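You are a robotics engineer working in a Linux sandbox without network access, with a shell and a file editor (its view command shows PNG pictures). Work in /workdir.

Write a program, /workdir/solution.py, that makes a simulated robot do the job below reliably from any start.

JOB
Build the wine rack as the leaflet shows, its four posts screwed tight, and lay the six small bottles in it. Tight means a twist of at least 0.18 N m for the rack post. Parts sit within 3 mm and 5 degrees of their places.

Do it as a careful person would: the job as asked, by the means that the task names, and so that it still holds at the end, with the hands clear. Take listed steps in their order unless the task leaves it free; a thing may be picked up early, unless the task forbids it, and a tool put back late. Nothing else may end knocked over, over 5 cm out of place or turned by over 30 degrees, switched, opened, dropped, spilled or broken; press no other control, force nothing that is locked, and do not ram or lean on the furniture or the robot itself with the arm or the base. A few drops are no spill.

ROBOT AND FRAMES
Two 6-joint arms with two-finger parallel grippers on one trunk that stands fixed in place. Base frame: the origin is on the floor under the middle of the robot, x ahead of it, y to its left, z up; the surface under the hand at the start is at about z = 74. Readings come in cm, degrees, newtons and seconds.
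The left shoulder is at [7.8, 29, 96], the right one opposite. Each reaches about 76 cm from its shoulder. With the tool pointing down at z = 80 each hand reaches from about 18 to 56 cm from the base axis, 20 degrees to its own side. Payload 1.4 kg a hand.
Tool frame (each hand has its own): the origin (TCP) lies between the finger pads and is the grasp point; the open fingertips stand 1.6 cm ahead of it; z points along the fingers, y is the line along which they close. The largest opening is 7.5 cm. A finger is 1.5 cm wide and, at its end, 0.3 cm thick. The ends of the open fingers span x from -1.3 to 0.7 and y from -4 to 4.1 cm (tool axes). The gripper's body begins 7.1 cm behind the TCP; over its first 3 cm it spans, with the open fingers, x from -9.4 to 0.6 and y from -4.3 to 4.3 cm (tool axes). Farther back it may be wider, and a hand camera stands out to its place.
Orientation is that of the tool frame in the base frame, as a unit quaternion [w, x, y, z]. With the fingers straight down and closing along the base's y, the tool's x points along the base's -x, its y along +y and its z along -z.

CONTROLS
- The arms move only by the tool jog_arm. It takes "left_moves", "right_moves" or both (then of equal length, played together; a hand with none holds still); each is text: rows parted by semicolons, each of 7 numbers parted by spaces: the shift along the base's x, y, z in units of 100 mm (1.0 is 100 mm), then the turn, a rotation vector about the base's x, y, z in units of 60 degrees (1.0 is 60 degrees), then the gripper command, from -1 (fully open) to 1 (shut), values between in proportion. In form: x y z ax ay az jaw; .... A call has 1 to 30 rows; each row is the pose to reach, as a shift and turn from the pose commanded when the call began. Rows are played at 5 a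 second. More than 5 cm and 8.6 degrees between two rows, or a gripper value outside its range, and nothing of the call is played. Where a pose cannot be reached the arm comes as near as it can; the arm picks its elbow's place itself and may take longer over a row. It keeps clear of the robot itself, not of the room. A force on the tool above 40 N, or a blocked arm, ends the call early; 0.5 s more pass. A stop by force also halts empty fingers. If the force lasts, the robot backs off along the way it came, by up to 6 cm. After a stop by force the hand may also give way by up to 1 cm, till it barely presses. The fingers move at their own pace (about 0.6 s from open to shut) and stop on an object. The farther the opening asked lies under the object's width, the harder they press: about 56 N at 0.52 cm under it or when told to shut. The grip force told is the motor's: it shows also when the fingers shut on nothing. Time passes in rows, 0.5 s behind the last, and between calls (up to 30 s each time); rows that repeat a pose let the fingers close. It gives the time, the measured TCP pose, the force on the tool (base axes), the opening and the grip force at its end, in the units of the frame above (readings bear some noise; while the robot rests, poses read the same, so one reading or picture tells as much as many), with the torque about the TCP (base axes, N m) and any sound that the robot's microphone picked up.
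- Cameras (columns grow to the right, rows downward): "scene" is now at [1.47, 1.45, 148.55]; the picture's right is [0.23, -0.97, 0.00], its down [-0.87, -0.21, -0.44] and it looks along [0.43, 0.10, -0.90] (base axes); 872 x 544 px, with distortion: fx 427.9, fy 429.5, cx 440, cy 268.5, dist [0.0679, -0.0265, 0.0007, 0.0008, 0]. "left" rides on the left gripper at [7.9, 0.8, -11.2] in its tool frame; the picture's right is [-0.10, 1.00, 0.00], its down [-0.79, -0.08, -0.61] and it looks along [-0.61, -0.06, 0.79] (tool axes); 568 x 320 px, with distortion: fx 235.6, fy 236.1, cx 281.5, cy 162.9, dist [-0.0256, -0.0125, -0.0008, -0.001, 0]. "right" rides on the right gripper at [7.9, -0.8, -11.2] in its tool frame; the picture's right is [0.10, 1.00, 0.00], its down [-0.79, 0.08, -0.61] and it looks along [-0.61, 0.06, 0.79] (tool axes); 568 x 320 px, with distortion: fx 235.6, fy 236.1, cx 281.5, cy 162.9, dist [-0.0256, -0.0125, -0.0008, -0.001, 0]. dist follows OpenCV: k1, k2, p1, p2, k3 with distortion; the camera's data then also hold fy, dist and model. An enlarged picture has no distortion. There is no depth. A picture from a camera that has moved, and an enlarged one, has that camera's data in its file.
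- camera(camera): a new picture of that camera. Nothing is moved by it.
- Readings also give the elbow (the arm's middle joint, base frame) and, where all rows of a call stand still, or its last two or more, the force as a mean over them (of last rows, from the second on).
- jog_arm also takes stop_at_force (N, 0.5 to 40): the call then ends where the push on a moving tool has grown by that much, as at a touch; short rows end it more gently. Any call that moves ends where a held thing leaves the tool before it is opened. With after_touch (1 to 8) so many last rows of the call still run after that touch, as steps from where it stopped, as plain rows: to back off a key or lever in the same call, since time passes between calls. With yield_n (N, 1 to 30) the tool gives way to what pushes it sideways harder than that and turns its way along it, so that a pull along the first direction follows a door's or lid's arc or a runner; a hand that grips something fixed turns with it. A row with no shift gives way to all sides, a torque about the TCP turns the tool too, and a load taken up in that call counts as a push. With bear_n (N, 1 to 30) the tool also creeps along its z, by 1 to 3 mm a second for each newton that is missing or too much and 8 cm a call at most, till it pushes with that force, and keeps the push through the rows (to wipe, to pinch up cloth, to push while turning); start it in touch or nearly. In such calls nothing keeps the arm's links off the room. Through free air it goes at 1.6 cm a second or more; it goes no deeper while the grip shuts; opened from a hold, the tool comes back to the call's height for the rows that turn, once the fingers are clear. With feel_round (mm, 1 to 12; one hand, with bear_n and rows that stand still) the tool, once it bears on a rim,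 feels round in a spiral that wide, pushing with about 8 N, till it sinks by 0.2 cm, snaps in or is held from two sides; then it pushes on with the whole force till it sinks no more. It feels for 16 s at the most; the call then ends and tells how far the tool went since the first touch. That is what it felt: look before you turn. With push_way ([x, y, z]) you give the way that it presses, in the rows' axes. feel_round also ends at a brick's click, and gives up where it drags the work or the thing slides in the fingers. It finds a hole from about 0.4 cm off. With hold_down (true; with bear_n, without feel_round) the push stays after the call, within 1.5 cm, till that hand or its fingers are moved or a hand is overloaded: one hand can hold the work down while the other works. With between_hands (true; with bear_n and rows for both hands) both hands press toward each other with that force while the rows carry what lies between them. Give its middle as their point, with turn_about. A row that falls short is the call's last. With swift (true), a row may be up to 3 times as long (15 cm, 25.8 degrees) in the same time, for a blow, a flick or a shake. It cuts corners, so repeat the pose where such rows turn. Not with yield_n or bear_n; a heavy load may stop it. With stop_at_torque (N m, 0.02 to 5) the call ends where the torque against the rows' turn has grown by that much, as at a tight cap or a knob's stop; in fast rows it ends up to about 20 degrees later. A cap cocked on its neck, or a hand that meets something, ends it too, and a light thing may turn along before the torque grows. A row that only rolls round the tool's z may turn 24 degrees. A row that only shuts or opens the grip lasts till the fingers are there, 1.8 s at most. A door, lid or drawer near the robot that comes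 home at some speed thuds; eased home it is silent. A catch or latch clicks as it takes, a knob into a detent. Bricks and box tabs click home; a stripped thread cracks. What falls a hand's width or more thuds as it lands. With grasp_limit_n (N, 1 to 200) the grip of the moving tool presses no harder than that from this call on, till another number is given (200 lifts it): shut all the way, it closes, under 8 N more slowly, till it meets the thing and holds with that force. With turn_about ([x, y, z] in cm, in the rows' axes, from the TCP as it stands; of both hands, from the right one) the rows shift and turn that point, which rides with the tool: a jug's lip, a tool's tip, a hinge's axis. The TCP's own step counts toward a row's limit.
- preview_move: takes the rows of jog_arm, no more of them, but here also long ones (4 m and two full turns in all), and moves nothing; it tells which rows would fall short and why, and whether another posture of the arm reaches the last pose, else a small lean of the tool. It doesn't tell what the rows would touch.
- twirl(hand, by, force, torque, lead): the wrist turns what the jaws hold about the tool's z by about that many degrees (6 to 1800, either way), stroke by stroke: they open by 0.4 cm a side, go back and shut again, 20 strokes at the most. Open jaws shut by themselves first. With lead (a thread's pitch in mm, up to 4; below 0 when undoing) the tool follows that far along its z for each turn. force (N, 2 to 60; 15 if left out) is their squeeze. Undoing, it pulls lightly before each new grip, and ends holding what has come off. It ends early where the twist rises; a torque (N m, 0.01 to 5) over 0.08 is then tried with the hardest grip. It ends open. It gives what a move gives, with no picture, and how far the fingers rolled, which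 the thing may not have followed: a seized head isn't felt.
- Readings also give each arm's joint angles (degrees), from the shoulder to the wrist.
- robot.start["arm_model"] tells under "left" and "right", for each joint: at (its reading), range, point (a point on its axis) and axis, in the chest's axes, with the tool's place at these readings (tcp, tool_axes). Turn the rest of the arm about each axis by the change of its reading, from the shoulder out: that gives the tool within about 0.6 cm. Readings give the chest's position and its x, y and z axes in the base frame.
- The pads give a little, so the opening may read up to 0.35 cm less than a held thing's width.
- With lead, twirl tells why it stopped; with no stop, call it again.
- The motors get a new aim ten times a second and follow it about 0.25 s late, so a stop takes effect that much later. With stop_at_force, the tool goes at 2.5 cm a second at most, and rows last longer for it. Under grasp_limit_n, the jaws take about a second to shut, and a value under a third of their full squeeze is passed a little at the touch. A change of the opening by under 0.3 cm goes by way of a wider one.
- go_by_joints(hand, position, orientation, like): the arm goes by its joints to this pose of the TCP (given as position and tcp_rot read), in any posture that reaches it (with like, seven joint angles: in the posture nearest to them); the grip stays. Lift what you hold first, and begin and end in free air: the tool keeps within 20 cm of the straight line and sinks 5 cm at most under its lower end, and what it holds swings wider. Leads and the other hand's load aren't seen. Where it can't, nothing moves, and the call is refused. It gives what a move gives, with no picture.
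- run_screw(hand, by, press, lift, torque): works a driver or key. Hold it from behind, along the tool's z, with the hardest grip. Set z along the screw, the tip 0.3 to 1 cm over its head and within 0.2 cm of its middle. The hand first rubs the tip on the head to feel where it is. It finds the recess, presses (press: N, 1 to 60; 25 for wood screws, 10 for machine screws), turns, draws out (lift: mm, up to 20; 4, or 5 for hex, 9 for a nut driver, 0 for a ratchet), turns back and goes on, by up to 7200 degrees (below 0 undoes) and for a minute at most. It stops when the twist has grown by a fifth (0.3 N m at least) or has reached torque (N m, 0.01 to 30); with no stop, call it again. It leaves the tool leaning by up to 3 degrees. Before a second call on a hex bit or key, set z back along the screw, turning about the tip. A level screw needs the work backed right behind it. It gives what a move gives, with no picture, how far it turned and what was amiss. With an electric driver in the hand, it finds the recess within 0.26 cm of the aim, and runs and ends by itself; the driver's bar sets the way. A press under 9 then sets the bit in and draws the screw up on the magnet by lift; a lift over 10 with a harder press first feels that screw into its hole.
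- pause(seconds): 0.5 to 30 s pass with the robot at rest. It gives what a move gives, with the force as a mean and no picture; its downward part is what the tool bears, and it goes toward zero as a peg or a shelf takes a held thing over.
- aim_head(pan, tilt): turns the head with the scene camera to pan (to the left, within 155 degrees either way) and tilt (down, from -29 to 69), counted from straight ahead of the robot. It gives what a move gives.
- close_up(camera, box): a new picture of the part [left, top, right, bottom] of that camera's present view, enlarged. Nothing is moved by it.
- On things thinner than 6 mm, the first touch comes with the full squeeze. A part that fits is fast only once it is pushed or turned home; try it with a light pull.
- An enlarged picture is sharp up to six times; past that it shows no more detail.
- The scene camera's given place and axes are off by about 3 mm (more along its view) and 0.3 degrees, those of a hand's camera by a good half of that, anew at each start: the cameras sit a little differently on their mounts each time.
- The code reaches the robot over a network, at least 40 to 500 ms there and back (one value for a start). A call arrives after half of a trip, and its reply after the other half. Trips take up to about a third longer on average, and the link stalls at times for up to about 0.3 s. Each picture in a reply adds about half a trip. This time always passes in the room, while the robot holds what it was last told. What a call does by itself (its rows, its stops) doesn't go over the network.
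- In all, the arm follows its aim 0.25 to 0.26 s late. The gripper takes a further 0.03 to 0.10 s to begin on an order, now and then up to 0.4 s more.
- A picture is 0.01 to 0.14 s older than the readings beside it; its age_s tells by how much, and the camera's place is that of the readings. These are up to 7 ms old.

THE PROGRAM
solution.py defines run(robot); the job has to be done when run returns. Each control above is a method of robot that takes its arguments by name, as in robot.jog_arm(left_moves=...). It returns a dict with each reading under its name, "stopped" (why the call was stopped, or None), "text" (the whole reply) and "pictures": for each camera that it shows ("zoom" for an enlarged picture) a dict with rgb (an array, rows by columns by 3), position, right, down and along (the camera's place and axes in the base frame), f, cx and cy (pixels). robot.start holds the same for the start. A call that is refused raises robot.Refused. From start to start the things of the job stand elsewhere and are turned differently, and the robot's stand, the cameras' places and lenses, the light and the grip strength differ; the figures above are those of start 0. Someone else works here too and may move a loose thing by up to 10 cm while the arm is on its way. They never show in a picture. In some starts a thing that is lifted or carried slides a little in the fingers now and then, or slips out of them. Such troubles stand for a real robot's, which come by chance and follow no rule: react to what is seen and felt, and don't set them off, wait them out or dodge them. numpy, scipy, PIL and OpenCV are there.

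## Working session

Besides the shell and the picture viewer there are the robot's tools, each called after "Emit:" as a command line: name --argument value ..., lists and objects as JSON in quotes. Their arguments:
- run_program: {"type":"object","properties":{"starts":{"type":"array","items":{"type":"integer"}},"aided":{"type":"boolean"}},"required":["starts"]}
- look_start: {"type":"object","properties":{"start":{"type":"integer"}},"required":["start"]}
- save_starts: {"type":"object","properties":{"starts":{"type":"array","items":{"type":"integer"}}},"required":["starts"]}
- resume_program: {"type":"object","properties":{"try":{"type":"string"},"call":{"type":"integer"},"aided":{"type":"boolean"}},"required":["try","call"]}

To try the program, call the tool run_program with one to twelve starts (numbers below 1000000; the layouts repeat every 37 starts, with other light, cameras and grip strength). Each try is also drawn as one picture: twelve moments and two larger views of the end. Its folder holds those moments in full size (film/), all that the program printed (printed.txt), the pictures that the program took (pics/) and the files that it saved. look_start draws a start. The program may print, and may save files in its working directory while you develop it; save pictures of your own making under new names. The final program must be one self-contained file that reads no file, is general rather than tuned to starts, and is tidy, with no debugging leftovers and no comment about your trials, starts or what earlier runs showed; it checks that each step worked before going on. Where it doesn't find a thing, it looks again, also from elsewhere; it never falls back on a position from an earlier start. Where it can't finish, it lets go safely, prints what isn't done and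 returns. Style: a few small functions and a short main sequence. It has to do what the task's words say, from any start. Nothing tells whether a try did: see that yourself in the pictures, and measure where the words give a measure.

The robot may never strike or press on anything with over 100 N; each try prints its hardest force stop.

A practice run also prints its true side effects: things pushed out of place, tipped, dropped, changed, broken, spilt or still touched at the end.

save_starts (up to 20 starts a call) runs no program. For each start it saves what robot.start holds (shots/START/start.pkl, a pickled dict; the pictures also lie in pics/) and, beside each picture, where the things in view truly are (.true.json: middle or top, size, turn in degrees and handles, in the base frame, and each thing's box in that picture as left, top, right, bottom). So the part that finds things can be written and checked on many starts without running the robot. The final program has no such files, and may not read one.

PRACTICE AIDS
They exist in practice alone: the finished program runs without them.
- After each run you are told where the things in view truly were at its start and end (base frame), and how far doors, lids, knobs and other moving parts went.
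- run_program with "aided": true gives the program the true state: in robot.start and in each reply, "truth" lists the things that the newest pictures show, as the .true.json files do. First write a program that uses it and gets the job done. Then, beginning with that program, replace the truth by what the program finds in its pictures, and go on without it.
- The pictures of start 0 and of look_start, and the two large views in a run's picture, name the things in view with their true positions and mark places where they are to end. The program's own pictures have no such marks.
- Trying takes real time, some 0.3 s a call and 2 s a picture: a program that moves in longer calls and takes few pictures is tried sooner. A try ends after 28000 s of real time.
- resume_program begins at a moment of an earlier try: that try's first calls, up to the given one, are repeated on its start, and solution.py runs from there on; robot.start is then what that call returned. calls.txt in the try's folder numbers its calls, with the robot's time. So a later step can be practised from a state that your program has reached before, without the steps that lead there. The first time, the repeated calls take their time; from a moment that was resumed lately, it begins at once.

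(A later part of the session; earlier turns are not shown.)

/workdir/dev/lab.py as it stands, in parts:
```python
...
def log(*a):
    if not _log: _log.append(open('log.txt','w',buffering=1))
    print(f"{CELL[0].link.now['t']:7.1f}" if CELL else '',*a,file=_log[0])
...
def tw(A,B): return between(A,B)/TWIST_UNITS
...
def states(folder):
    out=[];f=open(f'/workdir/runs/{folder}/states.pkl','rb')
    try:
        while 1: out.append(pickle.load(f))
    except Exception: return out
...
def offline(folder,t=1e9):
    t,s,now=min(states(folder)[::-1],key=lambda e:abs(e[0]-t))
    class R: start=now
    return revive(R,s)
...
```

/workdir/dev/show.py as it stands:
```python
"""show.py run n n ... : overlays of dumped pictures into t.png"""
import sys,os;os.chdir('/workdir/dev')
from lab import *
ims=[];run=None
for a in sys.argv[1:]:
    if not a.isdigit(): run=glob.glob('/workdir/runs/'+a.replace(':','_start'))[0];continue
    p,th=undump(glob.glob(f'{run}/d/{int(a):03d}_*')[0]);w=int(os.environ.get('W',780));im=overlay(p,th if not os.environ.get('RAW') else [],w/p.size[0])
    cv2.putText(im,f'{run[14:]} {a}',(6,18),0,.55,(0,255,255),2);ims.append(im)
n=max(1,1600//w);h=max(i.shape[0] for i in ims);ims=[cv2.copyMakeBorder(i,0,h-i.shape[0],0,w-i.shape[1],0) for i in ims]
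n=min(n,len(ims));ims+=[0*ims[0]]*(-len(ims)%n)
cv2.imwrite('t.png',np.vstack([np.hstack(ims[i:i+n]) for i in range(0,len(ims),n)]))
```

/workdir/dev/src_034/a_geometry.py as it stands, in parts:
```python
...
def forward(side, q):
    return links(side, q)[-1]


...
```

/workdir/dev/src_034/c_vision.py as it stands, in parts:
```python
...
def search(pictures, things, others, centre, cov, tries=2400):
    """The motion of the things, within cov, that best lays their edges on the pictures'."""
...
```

```bash
cd /workdir; awk '$1>=1283 && $1<=1340' runs/034_start160/log.txt | grep "move" | cut -c1-215 | head -32; cd dev; python3 - <<'E'
from lab import *
for t in (1300,1457,2000):
    c=offline('034_start160',t);a=c.arms[0];print(a.reading,a.aim-a.reading,a.offset,LOWEST,HIGHEST,a.astray)
E
```

```text
 1283.2    move l 5 [44.6   7.64 87.25] err [-0.08  0.63  0.18  1.55 -1.06  0.6 ] dq [ 0.09 -1.07  1.33 -0.33  1.99  0.19] sag [ 0.28  1.98 -3.    2.21  1.12 -0.61] lag [0.44 1.52 1.09 1.37 0.68 0.79]
 1283.2  look l 336 ok moved [ 0.17  0.01 -0.22  0.06  0.24 -0.22] off [ 0.16 -0.37 -0.08  3.34  0.43  0.01] [ 1.3  -0.02 -0.77] sup 0.88 1047
 1287.3    move l 2 [44.8   7.57 85.19] err [ 0.04  0.62 -0.13  1.33 -1.09  0.5 ] dq [-0.04 -0.77  1.62 -1.08  1.77  0.03] sag [ 0.28  2.37 -3.    2.71  0.62 -0.63] lag [0.44 1.7  0.83 1.1  0.94 0.78]
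 1287.3  look l 344 ok moved [ 0.01  0.05  0.2   0.18 -0.23  0.03] off [ 0.21 -0.63 -0.1   3.52  0.72  0.02] [ 1.3  -0.02 -0.77] sup 0.88 993
 1291.7    move l 1 [44.83  7.25 84.6 ] err [ 0.11  0.2  -0.1   0.65 -0.64  0.23] dq [ 0.05 -0.14  0.49 -0.55  0.93  0.06] sag [ 0.28  2.44 -3.    2.99  0.16 -0.66] lag [0.44 1.72 0.96 0.96 1.17 0.81]
 1293.1    move l 1 [43.96  7.54 83.33] err [-0.77  0.49 -0.77  0.93  1.17  0.16] dq [ 0.05 -0.05  1.84 -0.29  0.23  0.16] sag [ 0.28  2.47 -3.    3.    0.04 -0.66] lag [0.44 1.71 0.72 0.89 1.21 0.81]
 1294.4    move l 1 [44.13  7.34 83.06] err [-0.59  0.28 -0.44  0.5   0.98 -0.01] dq [ 0.05 -0.09  1.14  0.05 -0.07  0.06] sag [ 0.28  2.51 -3.    2.98  0.08 -0.69] lag [0.44 1.71 0.98 0.9  1.18 0.83]
 1296.2    move l 3 [44.16  7.32 84.49] err [-0.57  0.27 -0.91  0.61  1.15 -0.01] dq [ 0.05  0.41  1.4  -0.51 -0.07  0.06] sag [ 0.28  2.31 -3.    3.    0.08 -0.69] lag [0.44 1.79 1.23 1.04 1.16 0.83]
 1297.6    move l 1 [44.52  7.19 84.51] err [-0.2   0.13 -0.19  0.13  0.38  0.09] dq [-0.05 -0.04  0.49 -0.05 -0.07  0.06] sag [ 0.28  2.31 -3.    3.    0.08 -0.69] lag [0.44 1.77 1.34 1.02 1.15 0.84]
 1299.1    move l 1 [43.81  7.51 83.25] err [-0.91  0.46 -0.85  0.81  1.62 -0.13] dq [ 0.05  0.05  1.84 -0.09 -0.17 -0.04] sag [ 0.28  2.29 -3.    3.    0.08 -0.69] lag [0.44 1.73 1.07 1.   1.14 0.84]
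 1300.6    move l 2 [44.46  7.54 83.24] err [-0.26  0.49 -0.26  0.96  0.    0.21] dq [-0.05 -0.39  1.24 -0.35  0.83 -0.04] sag [ 0.28  2.48 -3.    3.   -0.34 -0.69] lag [0.44 1.81 1.32 0.91 0.92 0.84]
 1302.3    move l 3 [44.25  7.34 84.78] err [-0.48  0.29 -0.62  0.36  0.84 -0.13] dq [-0.05  0.01  1.4  -0.51 -0.17 -0.14] sag [ 0.28  2.48 -3.    3.   -0.25 -0.69] lag [0.44 1.79 1.55 1.04 0.88 0.85]
 1303.6    move l 1 [44.74  7.09 84.63] err [ 0.02  0.04 -0.07 -0.12 -0.27  0.02] dq [-0.05 -0.24  0.59 -0.65  0.03 -0.04] sag [ 0.28  2.6  -3.    3.   -0.27 -0.67] lag [0.44 1.82 1.67 0.88 0.87 0.86]
 1305.0    move l 1 [43.98  7.65 83.04] err [-0.74  0.59 -1.06  1.13  1.77  0.12] dq [-0.15  0.65  1.34  0.11  0.03 -0.04] sag [ 0.28  2.27 -3.    2.95 -0.27 -0.67] lag [0.44 1.63 1.39 0.91 0.87 0.86]
 1306.7    move l 2 [44.32  7.11 83.37] err [-0.4   0.06 -0.13  0.51  0.62 -0.16] dq [0.25 0.01 0.24 0.55 0.13 0.06] sag [ 0.16  2.27 -3.    2.67 -0.27 -0.67] lag [0.38 1.62 1.43 1.05 0.87 0.86]
 1308.6    move l 3 [44.53  7.15 82.92] err [-0.19  0.09  0.72 -0.26 -0.08  0.06] dq [-0.05 -1.21  0.32  0.69 -0.17  0.06] sag [ 0.16  2.27 -3.    2.67 -0.27 -0.67] lag [0.38 1.62 1.43 1.05 0.87 0.86]
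 1308.6  look l 348 ok moved [-0.03  0.    0.09 -0.03 -0.06 -0.07] off [ 0.22 -0.81  0.02  3.51  0.71 -0.03] [ 1.3  -0.03 -0.76] sup 0.86 912
 1313.1    move l 2 [44.09  7.4  84.18] err [-0.41  0.25 -0.47  0.36  0.6  -0.  ] dq [-0.   -0.09  1.22 -0.43  0.   -0.  ] sag [ 0.16  2.31 -3.    2.89 -0.27 -0.67] lag [0.38 1.58 1.66 1.16 0.87 0.86]
 1314.6    move l 2 [44.26  7.34 84.83] err [-0.42  0.33 -0.52  0.28  0.68  0.08] dq [-0.13 -0.17  1.46 -0.57 -0.12 -0.02] sag [ 0.16  2.39 -3.    3.   -0.27 -0.65] lag [0.39 1.61 1.8  1.29 0.88 0.87]
 1314.6  look l 356 ok moved [ 0.02 -0.04 -0.12  0.03  0.06  0.01] off [ 0.26 -0.61 -0.04  3.44  0.72  0.01] [ 1.31 -0.03 -0.76] sup 0.86 991
 1318.4    move l 1 [44.12  7.17 84.46] err [-0.61  0.18 -0.17  0.51  0.66  0.07] dq [ 0.26 -0.47  1.13  0.2   0.16  0.3 ] sag [ 0.03  2.63 -3.    3.   -0.35 -0.81] lag [0.32 1.71 1.8  1.28 0.84 0.95]
 1319.8    move l 1 [44.51  7.24 83.59] err [-0.22  0.25 -0.45  0.37  0.66  0.13] dq [-0.14  0.32  0.49 -0.05 -0.04  0.  ] sag [ 0.1   2.47 -3.    3.   -0.33 -0.81] lag [0.3  1.61 1.8  1.25 0.83 0.95]
 1321.1    move l 1 [44.15  7.06 83.  ] err [-0.58  0.06 -0.43  0.25  0.75 -0.51] dq [ 0.26 -0.11  1.18 -0.31 -0.24 -0.2 ] sag [-0.03  2.53 -3.    3.   -0.33 -0.81] lag [0.24 1.62 1.51 1.16 0.83 0.94]
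 1323.2    move l 3 [44.31  7.41 84.77] err [-0.42  0.41 -0.57  0.63  0.86  0.06] dq [-0.14  0.08  1.15 -0.16  0.06 -0.1 ] sag [ 0.04  2.49 -3.    3.   -0.36 -0.76] lag [0.21 1.63 1.73 1.2  0.82 0.97]
 1324.5    move l 1 [44.56  6.99 84.61] err [-0.17  0.   -0.03  0.17  0.06  0.08] dq [ 0.16 -0.17  0.33 -0.    0.16  0.2 ] sag [-0.04  2.57 -3.    3.   -0.36 -0.76] lag [0.19 1.65 1.78 1.18 0.82 0.96]
 1325.8    move l 1 [43.76  7.68 83.06] err [-0.97  0.68 -0.97  0.98  1.82  0.01] dq [-0.14  0.02  2.19 -0.15 -0.14 -0.1 ] sag [ 0.03  2.56 -3.    3.   -0.3  -0.71] lag [0.18 1.63 1.49 1.14 0.79 0.94]
 1327.5    move l 2 [44.24  7.33 83.09] err [-0.49  0.33 -0.34  0.55  0.46 -0.31] dq [ 0.06 -0.41  1.48 -0.41  0.16 -0.3 ] sag [ 0.    2.77 -3.    3.   -0.38 -0.71] lag [0.18 1.72 1.72 1.03 0.76 0.93]
 1329.5    move l 3 [44.33  7.18 84.62] err [-0.4   0.19 -0.72  0.55  0.91 -0.16] dq [ 0.06  0.48  0.85 -0.26 -0.04 -0.1 ] sag [ 0.    2.53 -3.    3.   -0.36 -0.66] lag [0.19 1.81 1.8  1.09 0.76 0.96]
 1330.8    move l 1 [44.9   6.87 84.66] err [ 0.17 -0.12  0.02 -0.37 -0.3   0.11] dq [-0.04  0.03 -0.07 -0.4  -0.14  0.1 ] sag [ 0.    2.53 -3.    3.   -0.36 -0.66] lag [0.21 1.79 1.76 0.99 0.76 0.95]
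 1332.3    move l 1 [43.83  7.6  83.  ] err [-0.9   0.6  -1.04  1.01  1.59 -0.26] dq [-0.04  0.12  2.19 -0.45 -0.04 -0.3 ] sag [ 0.    2.47 -3.    3.   -0.34 -0.51] lag [0.22 1.73 1.47 0.87 0.78 0.88]
 1333.8    move l 2 [43.89  7.49 83.04] err [-0.84  0.49 -0.39  0.94  1.37 -0.14] dq [ 0.06 -0.31  1.38  0.59  0.06 -0.1 ] sag [ 0.    2.63 -3.    2.71 -0.34 -0.46] lag [0.23 1.79 1.7  1.03 0.79 0.9 ]
 1335.5    move l 3 [44.51  7.09 82.91] err [-0.22  0.09  0.77  0.32  0.45  0.05] dq [ 0.06 -0.63 -0.83  2.02  0.06  0.1 ] sag [ 0.    2.63 -3.    2.71 -0.34 -0.46] lag [0.23 1.79 1.7  1.03 0.79 0.9 ]
[31.2 38.1 86.2 39.2 94.4 16.8] [-0.3   4.41 -5.31  2.35  0.39 -1.57] [ 0.21 -0.63 -0.1   3.52  0.72  0.02] [-148.  -88.   37.  -88.    2. -118.] [173. 118. 175.  88. 178. 118.] False
[30.9 42.  80.9 46.4 92.6 17.7] [ 0.03  4.36 -6.44  1.48  0.35 -0.41] [ 0.27 -0.82  0.51  2.99  0.71  0.09] [-148.  -88.   37.  -88.    2. -118.] [173. 118. 175.  88. 178. 118.] False
[31.2 38.8 85.8 40.1 93.5 17.8] [ 0.07  4.51 -2.88  2.48 -0.75  0.07] [-0.25 -0.61  1.42  1.93  0.59 -0.22] [-148.  -88.   37.  -88.    2. -118.] [173. 118. 175.  88. 178. 118.] False
```

```bash
cd /workdir; grep "move l" runs/034_start160/log.txt | awk '{t=$1} t<1284 || (t>1800 && t<1960)' | sed 's/err.*dq/dq/; s/lag.*//' | awk 'NR%14==0 || ($1>1225 && $1<1284)' | cut -c1-150 | tail -42; cd dev; ls ../runs/034_start160/d | sed -n 346,352p; W=780 python3 show.py 034:160 348 351
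```

```text
  167.4    move l 1 [37.5  18.72 95.83] dq [ 0.06 -0.87 -0.12  0.01  0.12 -0.11] sag [-0.13  0.22 -0.18  0.13 -0.15  0.05] 
  205.1    move l 1 [44.91 -3.09 81.94] dq [ 0.19  0.08 -0.75  0.07 -0.09 -0.13] sag [ 0.   -0.84 -0.23 -0.3  -0.27  0.13] 
  231.6    move l 1 [44.82 -2.7  81.79] dq [-0.11 -0.24 -0.35  0.41 -0.02 -0.03] sag [-0.11 -0.59 -0.69 -0.41 -0.37  0.1 ] 
  263.4    move l 3 [44.62 -2.74 79.68] dq [-0.01 -0.03  0.01 -0.1  -0.07  0.13] sag [-0.19 -0.55 -0.1  -0.65 -0.35  0.13] 
  318.7    move l 2 [33.45 -2.62 82.71] dq [-0.23  0.15 -0.03  0.34  0.07  0.15] sag [-0.24 -0.69 -0.13 -0.53 -0.09 -0.18] 
  345.3    move l 2 [33.53 -2.75 82.8 ] dq [-0.17  0.08 -0.06  0.06 -0.08  0.17] sag [ 0.06 -0.79 -0.05 -0.24 -0.11 -0.06] 
  394.6    move l 1 [33.44 -3.03 82.08] dq [ 0.15  0.23 -0.14 -0.14 -0.1   0.19] sag [-0.26 -0.74 -0.23 -0.14 -0.2  -0.31] 
  461.7    move l 1 [33.66 -2.49 81.86] dq [-0.15  0.07  0.26 -0.43 -0.03 -0.05] sag [-0.13 -0.56 -0.38 -0.49 -0.37  0.13] 
  488.5    move l 1 [33.34 -2.87 82.  ] dq [ 0.12 -0.32  0.14  0.1   0.06  0.04] sag [ 0.16 -0.33 -0.54 -0.53 -0.35  0.09] 
  520.3    move l 1 [33.73 -2.91 80.86] dq [ 0.01  0.02 -0.31  0.16  0.19  0.09] sag [-0.1  -0.93 -0.07 -0.45 -0.39  0.  ] 
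  546.7    move l 1 [33.52 -2.84 80.71] dq [-0.07  0.12 -0.24  0.25  0.11  0.09] sag [-0.1  -0.74 -0.41 -0.23 -0.44 -0.04] 
  804.8    move l 1 [33.64  7.01 84.85] dq [-0.05  0.09 -0.2   0.35 -0.05 -0.05] sag [ 0.13  0.55 -1.43  1.02  0.21 -0.4 ] 
  889.5    move l 22 [33.6   6.98 82.45] dq [ 0.01 -0.2   0.1  -0.    0.12 -0.11] sag [-0.25  0.69 -1.13  0.7  -0.94 -0.31] 
 1254.6    move l 1 [ 27.67 -12.7   94.39] dq [-0.44 -2.62  3.43 -0.51 -1.99  0.4 ] sag [ 0.16  0.73 -1.32  1.1   0.11 -0.43] 
 1256.3    move l 1 [ 27.65 -12.84  93.89] dq [-0.24 -1.82  3.13 -0.51 -1.79 -0.1 ] sag [ 0.28  1.23 -1.82  1.36  0.61 -0.38] 
 1259.8    move l 1 [ 27.56 -13.19  85.3 ] dq [ 0.12 -0.55  2.04 -0.63 -1.06  0.07] sag [ 0.28  1.51 -2.32  1.67  1.11 -0.38] 
 1262.8    move l 3 [ 27.72 -14.18  82.69] dq [-0.13 -0.1   0.27 -0.06 -0.37  0.31] sag [ 0.35  1.56 -2.45  1.7   1.3  -0.53] 
 1265.2    move l 1 [ 27.33 -13.85  81.32] dq [-0.04 -0.89  2.67 -1.1  -0.29  0.05] sag [ 0.37  2.01 -2.95  2.2   1.44 -0.53] 
 1266.5    move l 1 [ 27.49 -13.93  81.08] dq [-0.04  0.11  1.37 -0.4   0.11  0.05] sag [ 0.37  1.95 -3.    2.4   1.39 -0.53] 
 1268.0    move l 1 [ 27.32 -14.06  81.52] dq [-0.04 -0.39  1.27 -0.1  -0.59  0.05] sag [ 0.37  2.15 -3.    2.46  1.68 -0.53] 
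 1269.4    move l 1 [ 27.47 -14.14  81.34] dq [0.06 0.21 0.57 0.1  0.01 0.05] sag [ 0.37  2.05 -3.    2.41  1.67 -0.53] 
 1271.1    move l 3 [ 26.9  -14.17  78.42] dq [ 0.08  0.41  0.68  1.23  0.21 -0.04] sag [ 0.33  1.84 -3.    1.91  1.67 -0.51] 
 1272.9    move l 2 [ 27.3  -15.19  79.04] dq [ 0.08  0.21 -0.32  0.03  0.11  0.26] sag [ 0.33  1.74 -2.84  1.89  1.62 -0.51] 
 1277.2    move l 6 [ 27.14 -15.03  83.35] dq [ 0.    0.51  0.6  -0.31 -0.1  -0.  ] sag [ 0.33  1.48 -3.    2.05  1.62 -0.51] 
 1283.2    move l 5 [44.6   7.64 87.25] dq [ 0.09 -1.07  1.33 -0.33  1.99  0.19] sag [ 0.28  1.98 -3.    2.21  1.12 -0.61] 
 1840.2    move l 1 [-11.38  55.72 105.67] dq [-0.96  0.48 -1.22 -0.8  -0.98 -0.82] sag [ 0.68  0.97 -1.56  1.16  0.09 -0.01] 
 1891.9    move l 1 [44.39  7.09 84.12] dq [ 0.06 -0.26  0.24  0.3   0.12  0.01] sag [-0.27  2.27 -3.    2.85 -0.3  -0.47] 
 1918.5    move l 1 [43.47  7.62 82.84] dq [-0.05  0.32  2.08 -0.06 -0.2   0.01] sag [-0.25  2.64 -3.    3.   -0.3  -0.55] 
 1945.4    move l 1 [43.25  7.76 82.91] dq [ 0.03 -0.04  2.75 -0.28 -0.   -0.05] sag [-0.05  2.58 -3.    3.   -0.35 -0.51] 
234_look.pkl
235_track.pkl
236_post.pkl
237_post.pkl
238_look.pkl
239_track.pkl
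240_look.pkl
```

View /workdir/dev/t.png

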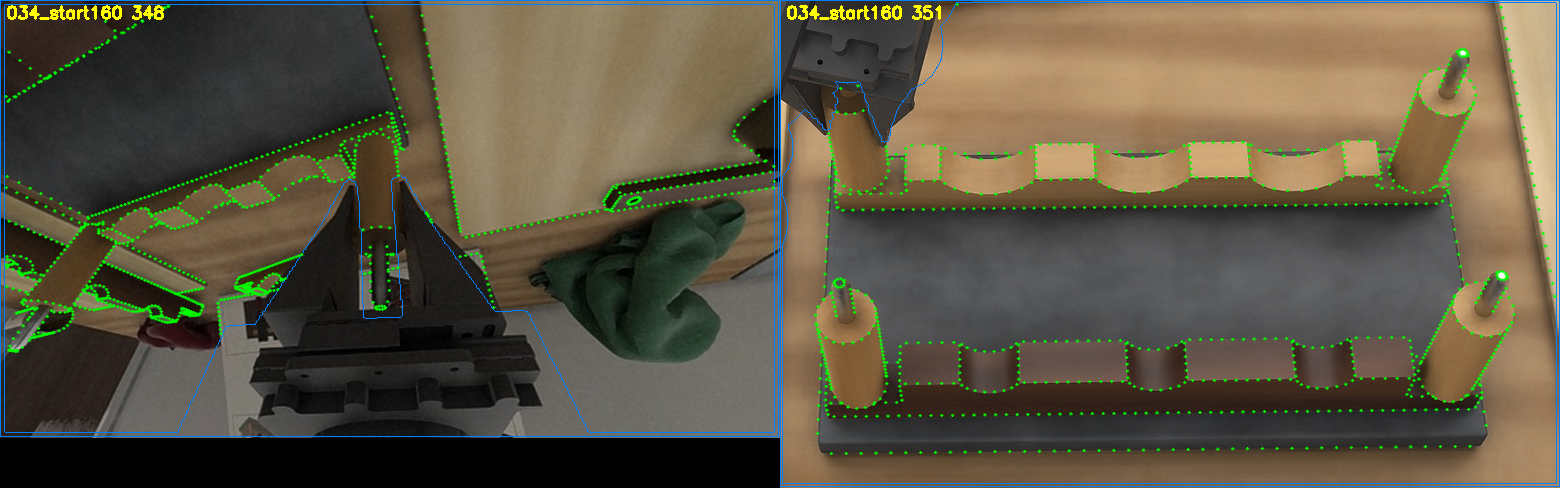

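```bash
cd /workdir; grep "move l\|resync l" runs/034_start160/log.txt | awk '($1>555 && $1<800) || ($1>940 && $1<1257)' | sed 's/lag.*//' | cut -c1-190; for f in runs/034_*/log.txt runs/033_*/log.txt; do echo -n "$f "; grep "   move " $f | sed 's/.*sag \[//; s/\].*//' | awk '{m=0; for(i=1;i<=6;i++){a=($i<0?-$i:$i); if(a>m)m=a}; n++; if(m>1.5)b++; if(m>2)c++; if (m>2.9) d++} END{print n,b+0,c+0,d+0}'; done
```

```text
  561.0    move l 8 [33.33  0.3  84.47] err [ 0.02 -0.37  0.51 -0.93 -0.16 -0.23] dq [ 0.12 -0.5  -0.33  0.04 -0.57  0.14] sag [-0.16 -0.49 -0.24 -0.24 -0.16 -0.11] 
  582.5    move l 7 [-10.84  54.62 104.9 ] err [-0.08 -0.29 -0.04  0.22  0.    0.01] dq [-0.49 -0.64  0.84 -0.38 -0.24 -0.44] sag [ 0.09 -0.17 -0.66 -0.05 -0.04  0.11] 
  775.9    move l 1 [42.5  23.38 98.58] err [-0.19 -0.41 -0.18 -0.55 -0.25  0.  ] dq [ 0.45 -0.65  1.27 -0.93 -0.37  0.57] sag [-0.14  0.15 -1.16  0.41  0.15 -0.17] 
  779.6    move l 1 [43.2  23.63 86.98] err [ 0.47 -0.18  0.27 -0.43 -0.86  0.21] dq [ 0.03  0.03 -0.6  -0.33 -0.21  0.3 ] sag [-0.15  0.14 -0.86  0.58  0.25 -0.33] 
  782.5    move l 4 [43.54 23.88 83.74] err [-0.1   0.08  0.14 -0.17 -0.69  0.28] dq [-0.13 -0.91  1.04 -0.84 -0.02  0.16] sag [-0.09  0.59 -1.36  0.99  0.26 -0.4 ] 
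  785.0    move l 2 [43.5  23.91 82.34] err [-0.41  0.11 -0.26  0.1   0.47  0.14] dq [-0.06 -0.16  0.87 -0.23  0.04  0.07] sag [-0.09  0.67 -1.8   1.11  0.26 -0.44] 
  786.4    move l 1 [43.99 23.84 82.58] err [ 0.07  0.04 -0.01  0.03 -0.12  0.04] dq [-0.06  0.04 -0.03 -0.13  0.04 -0.03] sag [-0.09  0.65 -1.78  1.18  0.26 -0.44] 
  788.1    move l 3 [44.66 23.75 79.92] err [ 0.03 -0.04  0.04  0.07 -0.03 -0.05] dq [ 0.09  0.   -0.1   0.08  0.08  0.01] sag [-0.09  0.65 -1.73  1.13  0.26 -0.45] 
  792.8    move l 6 [44.96 23.79 84.99] err [ 0.28 -0.01  0.12 -0.04 -0.9   0.03] dq [ 0.   -0.29  0.2  -0.82  0.1   0.  ] sag [-0.09  0.79 -1.83  1.54  0.26 -0.45] 
  796.8    move l 1 [34.03  6.85 87.38] err [ 0.25  0.02  0.25 -0.1  -0.32  0.16] dq [-0.23 -0.11 -0.43  0.22  0.1  -0.1 ] sag [ 0.03  0.85 -1.62  1.43  0.21 -0.39] 
  949.8    move l 8 [32.05  5.89 89.09] err [-0.11 -0.08 -0.13  0.12  0.2   0.3 ] dq [ 0.2   0.28 -0.06  0.14 -0.02  0.51] sag [-0.35  0.59 -1.14  0.74 -0.89 -0.4 ] 
  965.3    move l 5 [-10.77  55.51 104.89] err [-0.12  0.41 -0.07  1.03 -1.19 -0.14] dq [-0.6   0.72 -0.64 -0.22 -1.7  -0.34] sag [-0.05  0.23 -0.82  0.85 -0.39 -0.23] 
 1254.6    move l 1 [ 27.67 -12.7   94.39] err [-0.61  0.68  0.56 -0.55  1.99  0.54] dq [-0.44 -2.62  3.43 -0.51 -1.99  0.4 ] sag [ 0.16  0.73 -1.32  1.1   0.11 -0.43] 
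 1256.3    move l 1 [ 27.65 -12.84  93.89] err [-0.64  0.54  0.07 -0.09  1.92 -0.11] dq [-0.24 -1.82  3.13 -0.51 -1.79 -0.1 ] sag [ 0.28  1.23 -1.82  1.36  0.61 -0.38] 
runs/034_start108/log.txt 491 196 164 46
runs/034_start150/log.txt 546 404 269 194
runs/034_start153/log.txt 465 337 203 75
runs/034_start154/log.txt 479 285 114 14
runs/034_start160/log.txt 954 738 713 493
runs/034_start171/log.txt 451 299 226 63
runs/034_start172/log.txt 419 195 120 40
runs/034_start176/log.txt 456 280 226 0
runs/034_start178/log.txt 904 551 273 86
runs/034_start183/log.txt 452 346 277 224
runs/034_start188/log.txt 365 129 73 0
runs/034_start196/log.txt 461 294 133 27
runs/033_start148/log.txt 465 269 195 124
runs/033_start149/log.txt 422 324 182 21
runs/033_start151/log.txt 171 18 10 0
runs/033_start156/log.txt 505 325 232 14
runs/033_start158/log.txt 607 181 130 1
runs/033_start159/log.txt 581 489 363 41
runs/033_start162/log.txt 465 234 183 86
runs/033_start163/log.txt 531 240 230 102
runs/033_start165/log.txt 441 211 116 54
runs/033_start166/log.txt 335 239 221 119
runs/033_start174/log.txt 554 286 281 226
runs/033_start71/log.txt 276 3 2 0
```

```bash
cd /workdir/dev; cat > t57.py <<'E'
from lab import *
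import re
for run in ('034_start160','034_start150','034_start183','034_start153','033_start71','033_start174'):
    S=states(run);L=open(f'/workdir/runs/{run}/log.txt').read().split('\n')
    print(run)
    for k,name in enumerate(SIDE):
        ev=[];cur=[]
        def flush():
            if len(cur)>=4: ev.append('%s'%np.median(cur,0).round(1))
            cur.clear()
        for l in L:
            if '>>' in l and 'stopped' in l:
                flush();t=float(l.split()[0]);_,s,now=min(S,key=lambda e:abs(e[0]-t))
                a=s['arms'][k];r=np.delete(now[f'{name}_joint angles'],2)
                own=f'({name} hand' in l
                ev.append('OWNSTOP' if own else 'other-stop pred%s'%(tw(forward(SIDE[name],r),forward(SIDE[name],a['aim'])).round(1)))
            elif f'resync {name}' in l: flush();ev.append('RESYNC')
            elif f'move {name[0]}' in l:
                t=float(l.split()[0]);_,s,now=min(S,key=lambda e:abs(e[0]-t));a=s['arms'][k]
                sag=np.array(re.search(r'sag \[(.*?)\]',l)[1].split(),float)
                if a['held'] is None or 'bottle'!=s['things'][a['held']][0]: cur.append(tw(forward(SIDE[name],a['aim']-sag),forward(SIDE[name],a['aim'])))
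        flush();print('  ',name,*ev,sep='\n      ')
E
python3 t57.py 2>&1 | awk '{printf "%s%s", $0, (/^0|left|right/ ? "\n" : " |")}' | sed 's/   */ /g' | cut -c1-900
```

```text
034_start160
 | left
 RESYNC | [ 0.4 -0.3 0.6 -1.1 -0.7 0. ] | other-stop pred[ 0. -0. -0.2 -1.2 -0.1 -0.3] | [ 0.2 -0.2 0.1 0.4 0.2 -0.3] | other-stop pred[ 0.4 -0.3 -0.3 -1.7 -0.7 -0.9] | [-0.2 0. -0.8 1.3 2.3 -0.7] | OWNSTOP | [ 0.1 0. 0.2 -0.1 -1.1 -2.5] | | right
 RESYNC | [ 0.2 0.1 0.2 0.2 -0.5 0.1] | OWNSTOP | [ 0.1 0. 0.3 -0.3 -0.4 -2.4] | OWNSTOP | [ 0.2 0.1 0.2 -0.2 -0.3 -2.3] | other-stop pred[-0. -0.1 0.2 0.1 0.3 -2.4] | [ 0.1 -0.1 0.3 0.3 -0.5 -2.4] |034_start150
 | left
 RESYNC | [ 0. -0. 0.1 -0. -0.1 -0.1] | other-stop pred[ 0.2 -0.3 0.6 0.3 -0.3 -0.6] | [ 0.4 -0.4 0.9 -0.6 0.1 -0.4] | other-stop pred[ 0.3 -0.8 0.7 -0.3 -0.1 0.1] | [ 0.2 -0.6 0.7 0.2 0.3 0.1] | other-stop pred[ 0.4 -0.4 1. 1.3 0.2 -0.6] | [ 0.4 -0.2 1.3 0.2 -1.3 -0.2] | RESYNC | [ 0.2 0. 0.2 -0. -0.5 0.1] | | right
 RESYNC | [ 0.1 0. 0.1 0.2 -0.3 -0.1] | OWNSTOP | [ 0.5 0.5 0.2 0.4 -1. 0.2] | OWNSTOP | [ 0.2 0. 0.2 0.1 -0.4 -1.5] | OWNSTOP | [ 0.1 -0.1 0.3 0.3 -0.8 -1.8] |034_start183
 | left
 RESYNC | [-0. 0.1 0.1 0.1 -0.1 -0.1] | other-stop pred[-0.3 0. 0.1 0.3 0.6 0.7] | [-0. 0. 0.4 -0.3 -1.1 0.6] | OWNSTOP | [ 0. -0.2 0.2 -0.6 -0.5 -1. ] | other-stop pred[ 0.3 0.1 0.2 -0. -0.6 -2.4] | [ 0.2 0.1 0.1 -0.3 0.3 -2.1] | OWNSTOP | [ 0.3 0. 0.2 -0. -0.7 -1.5] | | right
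 RESYNC | [ 0.3 0. 0.2 0.2 -0.6 0. ] | OWNSTOP | [ 0.3 0.2 0.2 0.2 -0.8 -1.4] | other-stop pred[-0.2 0.2 -0.2 1.2 0.1 -4. ] | [ 0.1 0.3 -0. -0.8 -1.4 -2. ] | OWNSTOP | [ 0.1 0.1 0. -0.4 -0.7 -2.6] | other-stop pred[-0. 0.3 0.1 0.5 0.4 -4. ] | [ 0.2 0.1 0.3 -0.3 -0.2 -2.6] |034_start153
 | left
 RESYNC | [ 0.1 -0. 0.1 -0. -0.3 0.2] | OWNSTOP | [ 0.3 0. 0.4 -0.4 -0.6 -2.7] | OWNSTOP | [ 0.1 0. 0.2 0. 0.2 -1.4] | other-stop pred[ 0.4 -0.1 0.3 -0. -0.3 -0.6] | other-stop pred[ 0.4 -0.1 0.3 -0.1 -0.2 -0.5] | [ 0.6 -0.3 0.5 -0.3 -0.3 -0.3] | | right
 RESYNC | [ 0.2 0.1 0.1 0.2 -0.4 -0.1] | other-stop pred[ 0.2 0.1 -0.3 0.6 -0.8 0.3] | other-stop pred[ 0.3 0.1 -0.3 0.6 -0.8 0.2] | [ 0.4 0.2 -0.2 -0.5 -0. 0.3] | OWNSTOP | [ 0.2 0. 0.3 0. -0.4 -2.2] | OWNSTOP | [ 0.1 -0. 0.2 0.2 -0.4 -1.9] |033_start71
 | left
 RESYNC | [ 0.3 0.1 0.2 -0. -0.5 0.2] | other-stop pred[ 0.1 -0.1 -0.1 -0.3 0.3 0.3] | [ 0.2 -0.1 0.1 0.1 -0.3 0.5] | OWNSTOP | [ 0.3 -0.2 0.1 -0.2 -0.4 -0.9] | | right
 RESYNC | [ 0.2 0.1 0.2 0.2 -0.5 -0. ] | OWNSTOP | [ 0.2 0.1 0.2 0.4 -0.3 -1.5] | other-stop pred[-0.1 0.2 -0. 0.2 0.2 -3.1] |033_start174
 | left
 RESYNC | [ 0.1 -0.2 0.3 -0.5 -0.4 -0.1] | other-stop pred[ 0. -0.2 -0.1 -0.7 -0.2 0.4] | other-stop pred[ 0. -0.2 -0.1 -0.7 -0.1 0.3] | [ 0.2 -0. 0.3 -0.3 -0.2 0.4] | RESYNC | [ 0.2 -0.2 0.2 -0.2 -0.5 -0. ] | OWNSTOP | [ 0.2 -0. 0.3 -0.2 -0.7 -2.7] | OWNSTOP | [ 0.2 0. 0.1 0.4 -0.5 -2.6] | | right
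 RESYNC | [ 0.2 0. 0.2 0.2 -0.5 0. ] | OWNSTOP | [ 0.1 0.1 0.1 -0.1 -0.2 -2.5] | OWNSTOP | other-stop pred[ 0.1 0.2 0.3 0.6 -0.1 -2.9] | [ 0.4 0.1 0.6 0.3 -0. -2.8] | other-stop pred[ 0.1 0.4 0.5 0.8 0.2 -3.5] | [ 0.4 0.3 0.6 -0.6 -0. -2.7] | RESYNC | [ 0.2 -0. 0.2 -0.3 -0.3 -0.1] |
```

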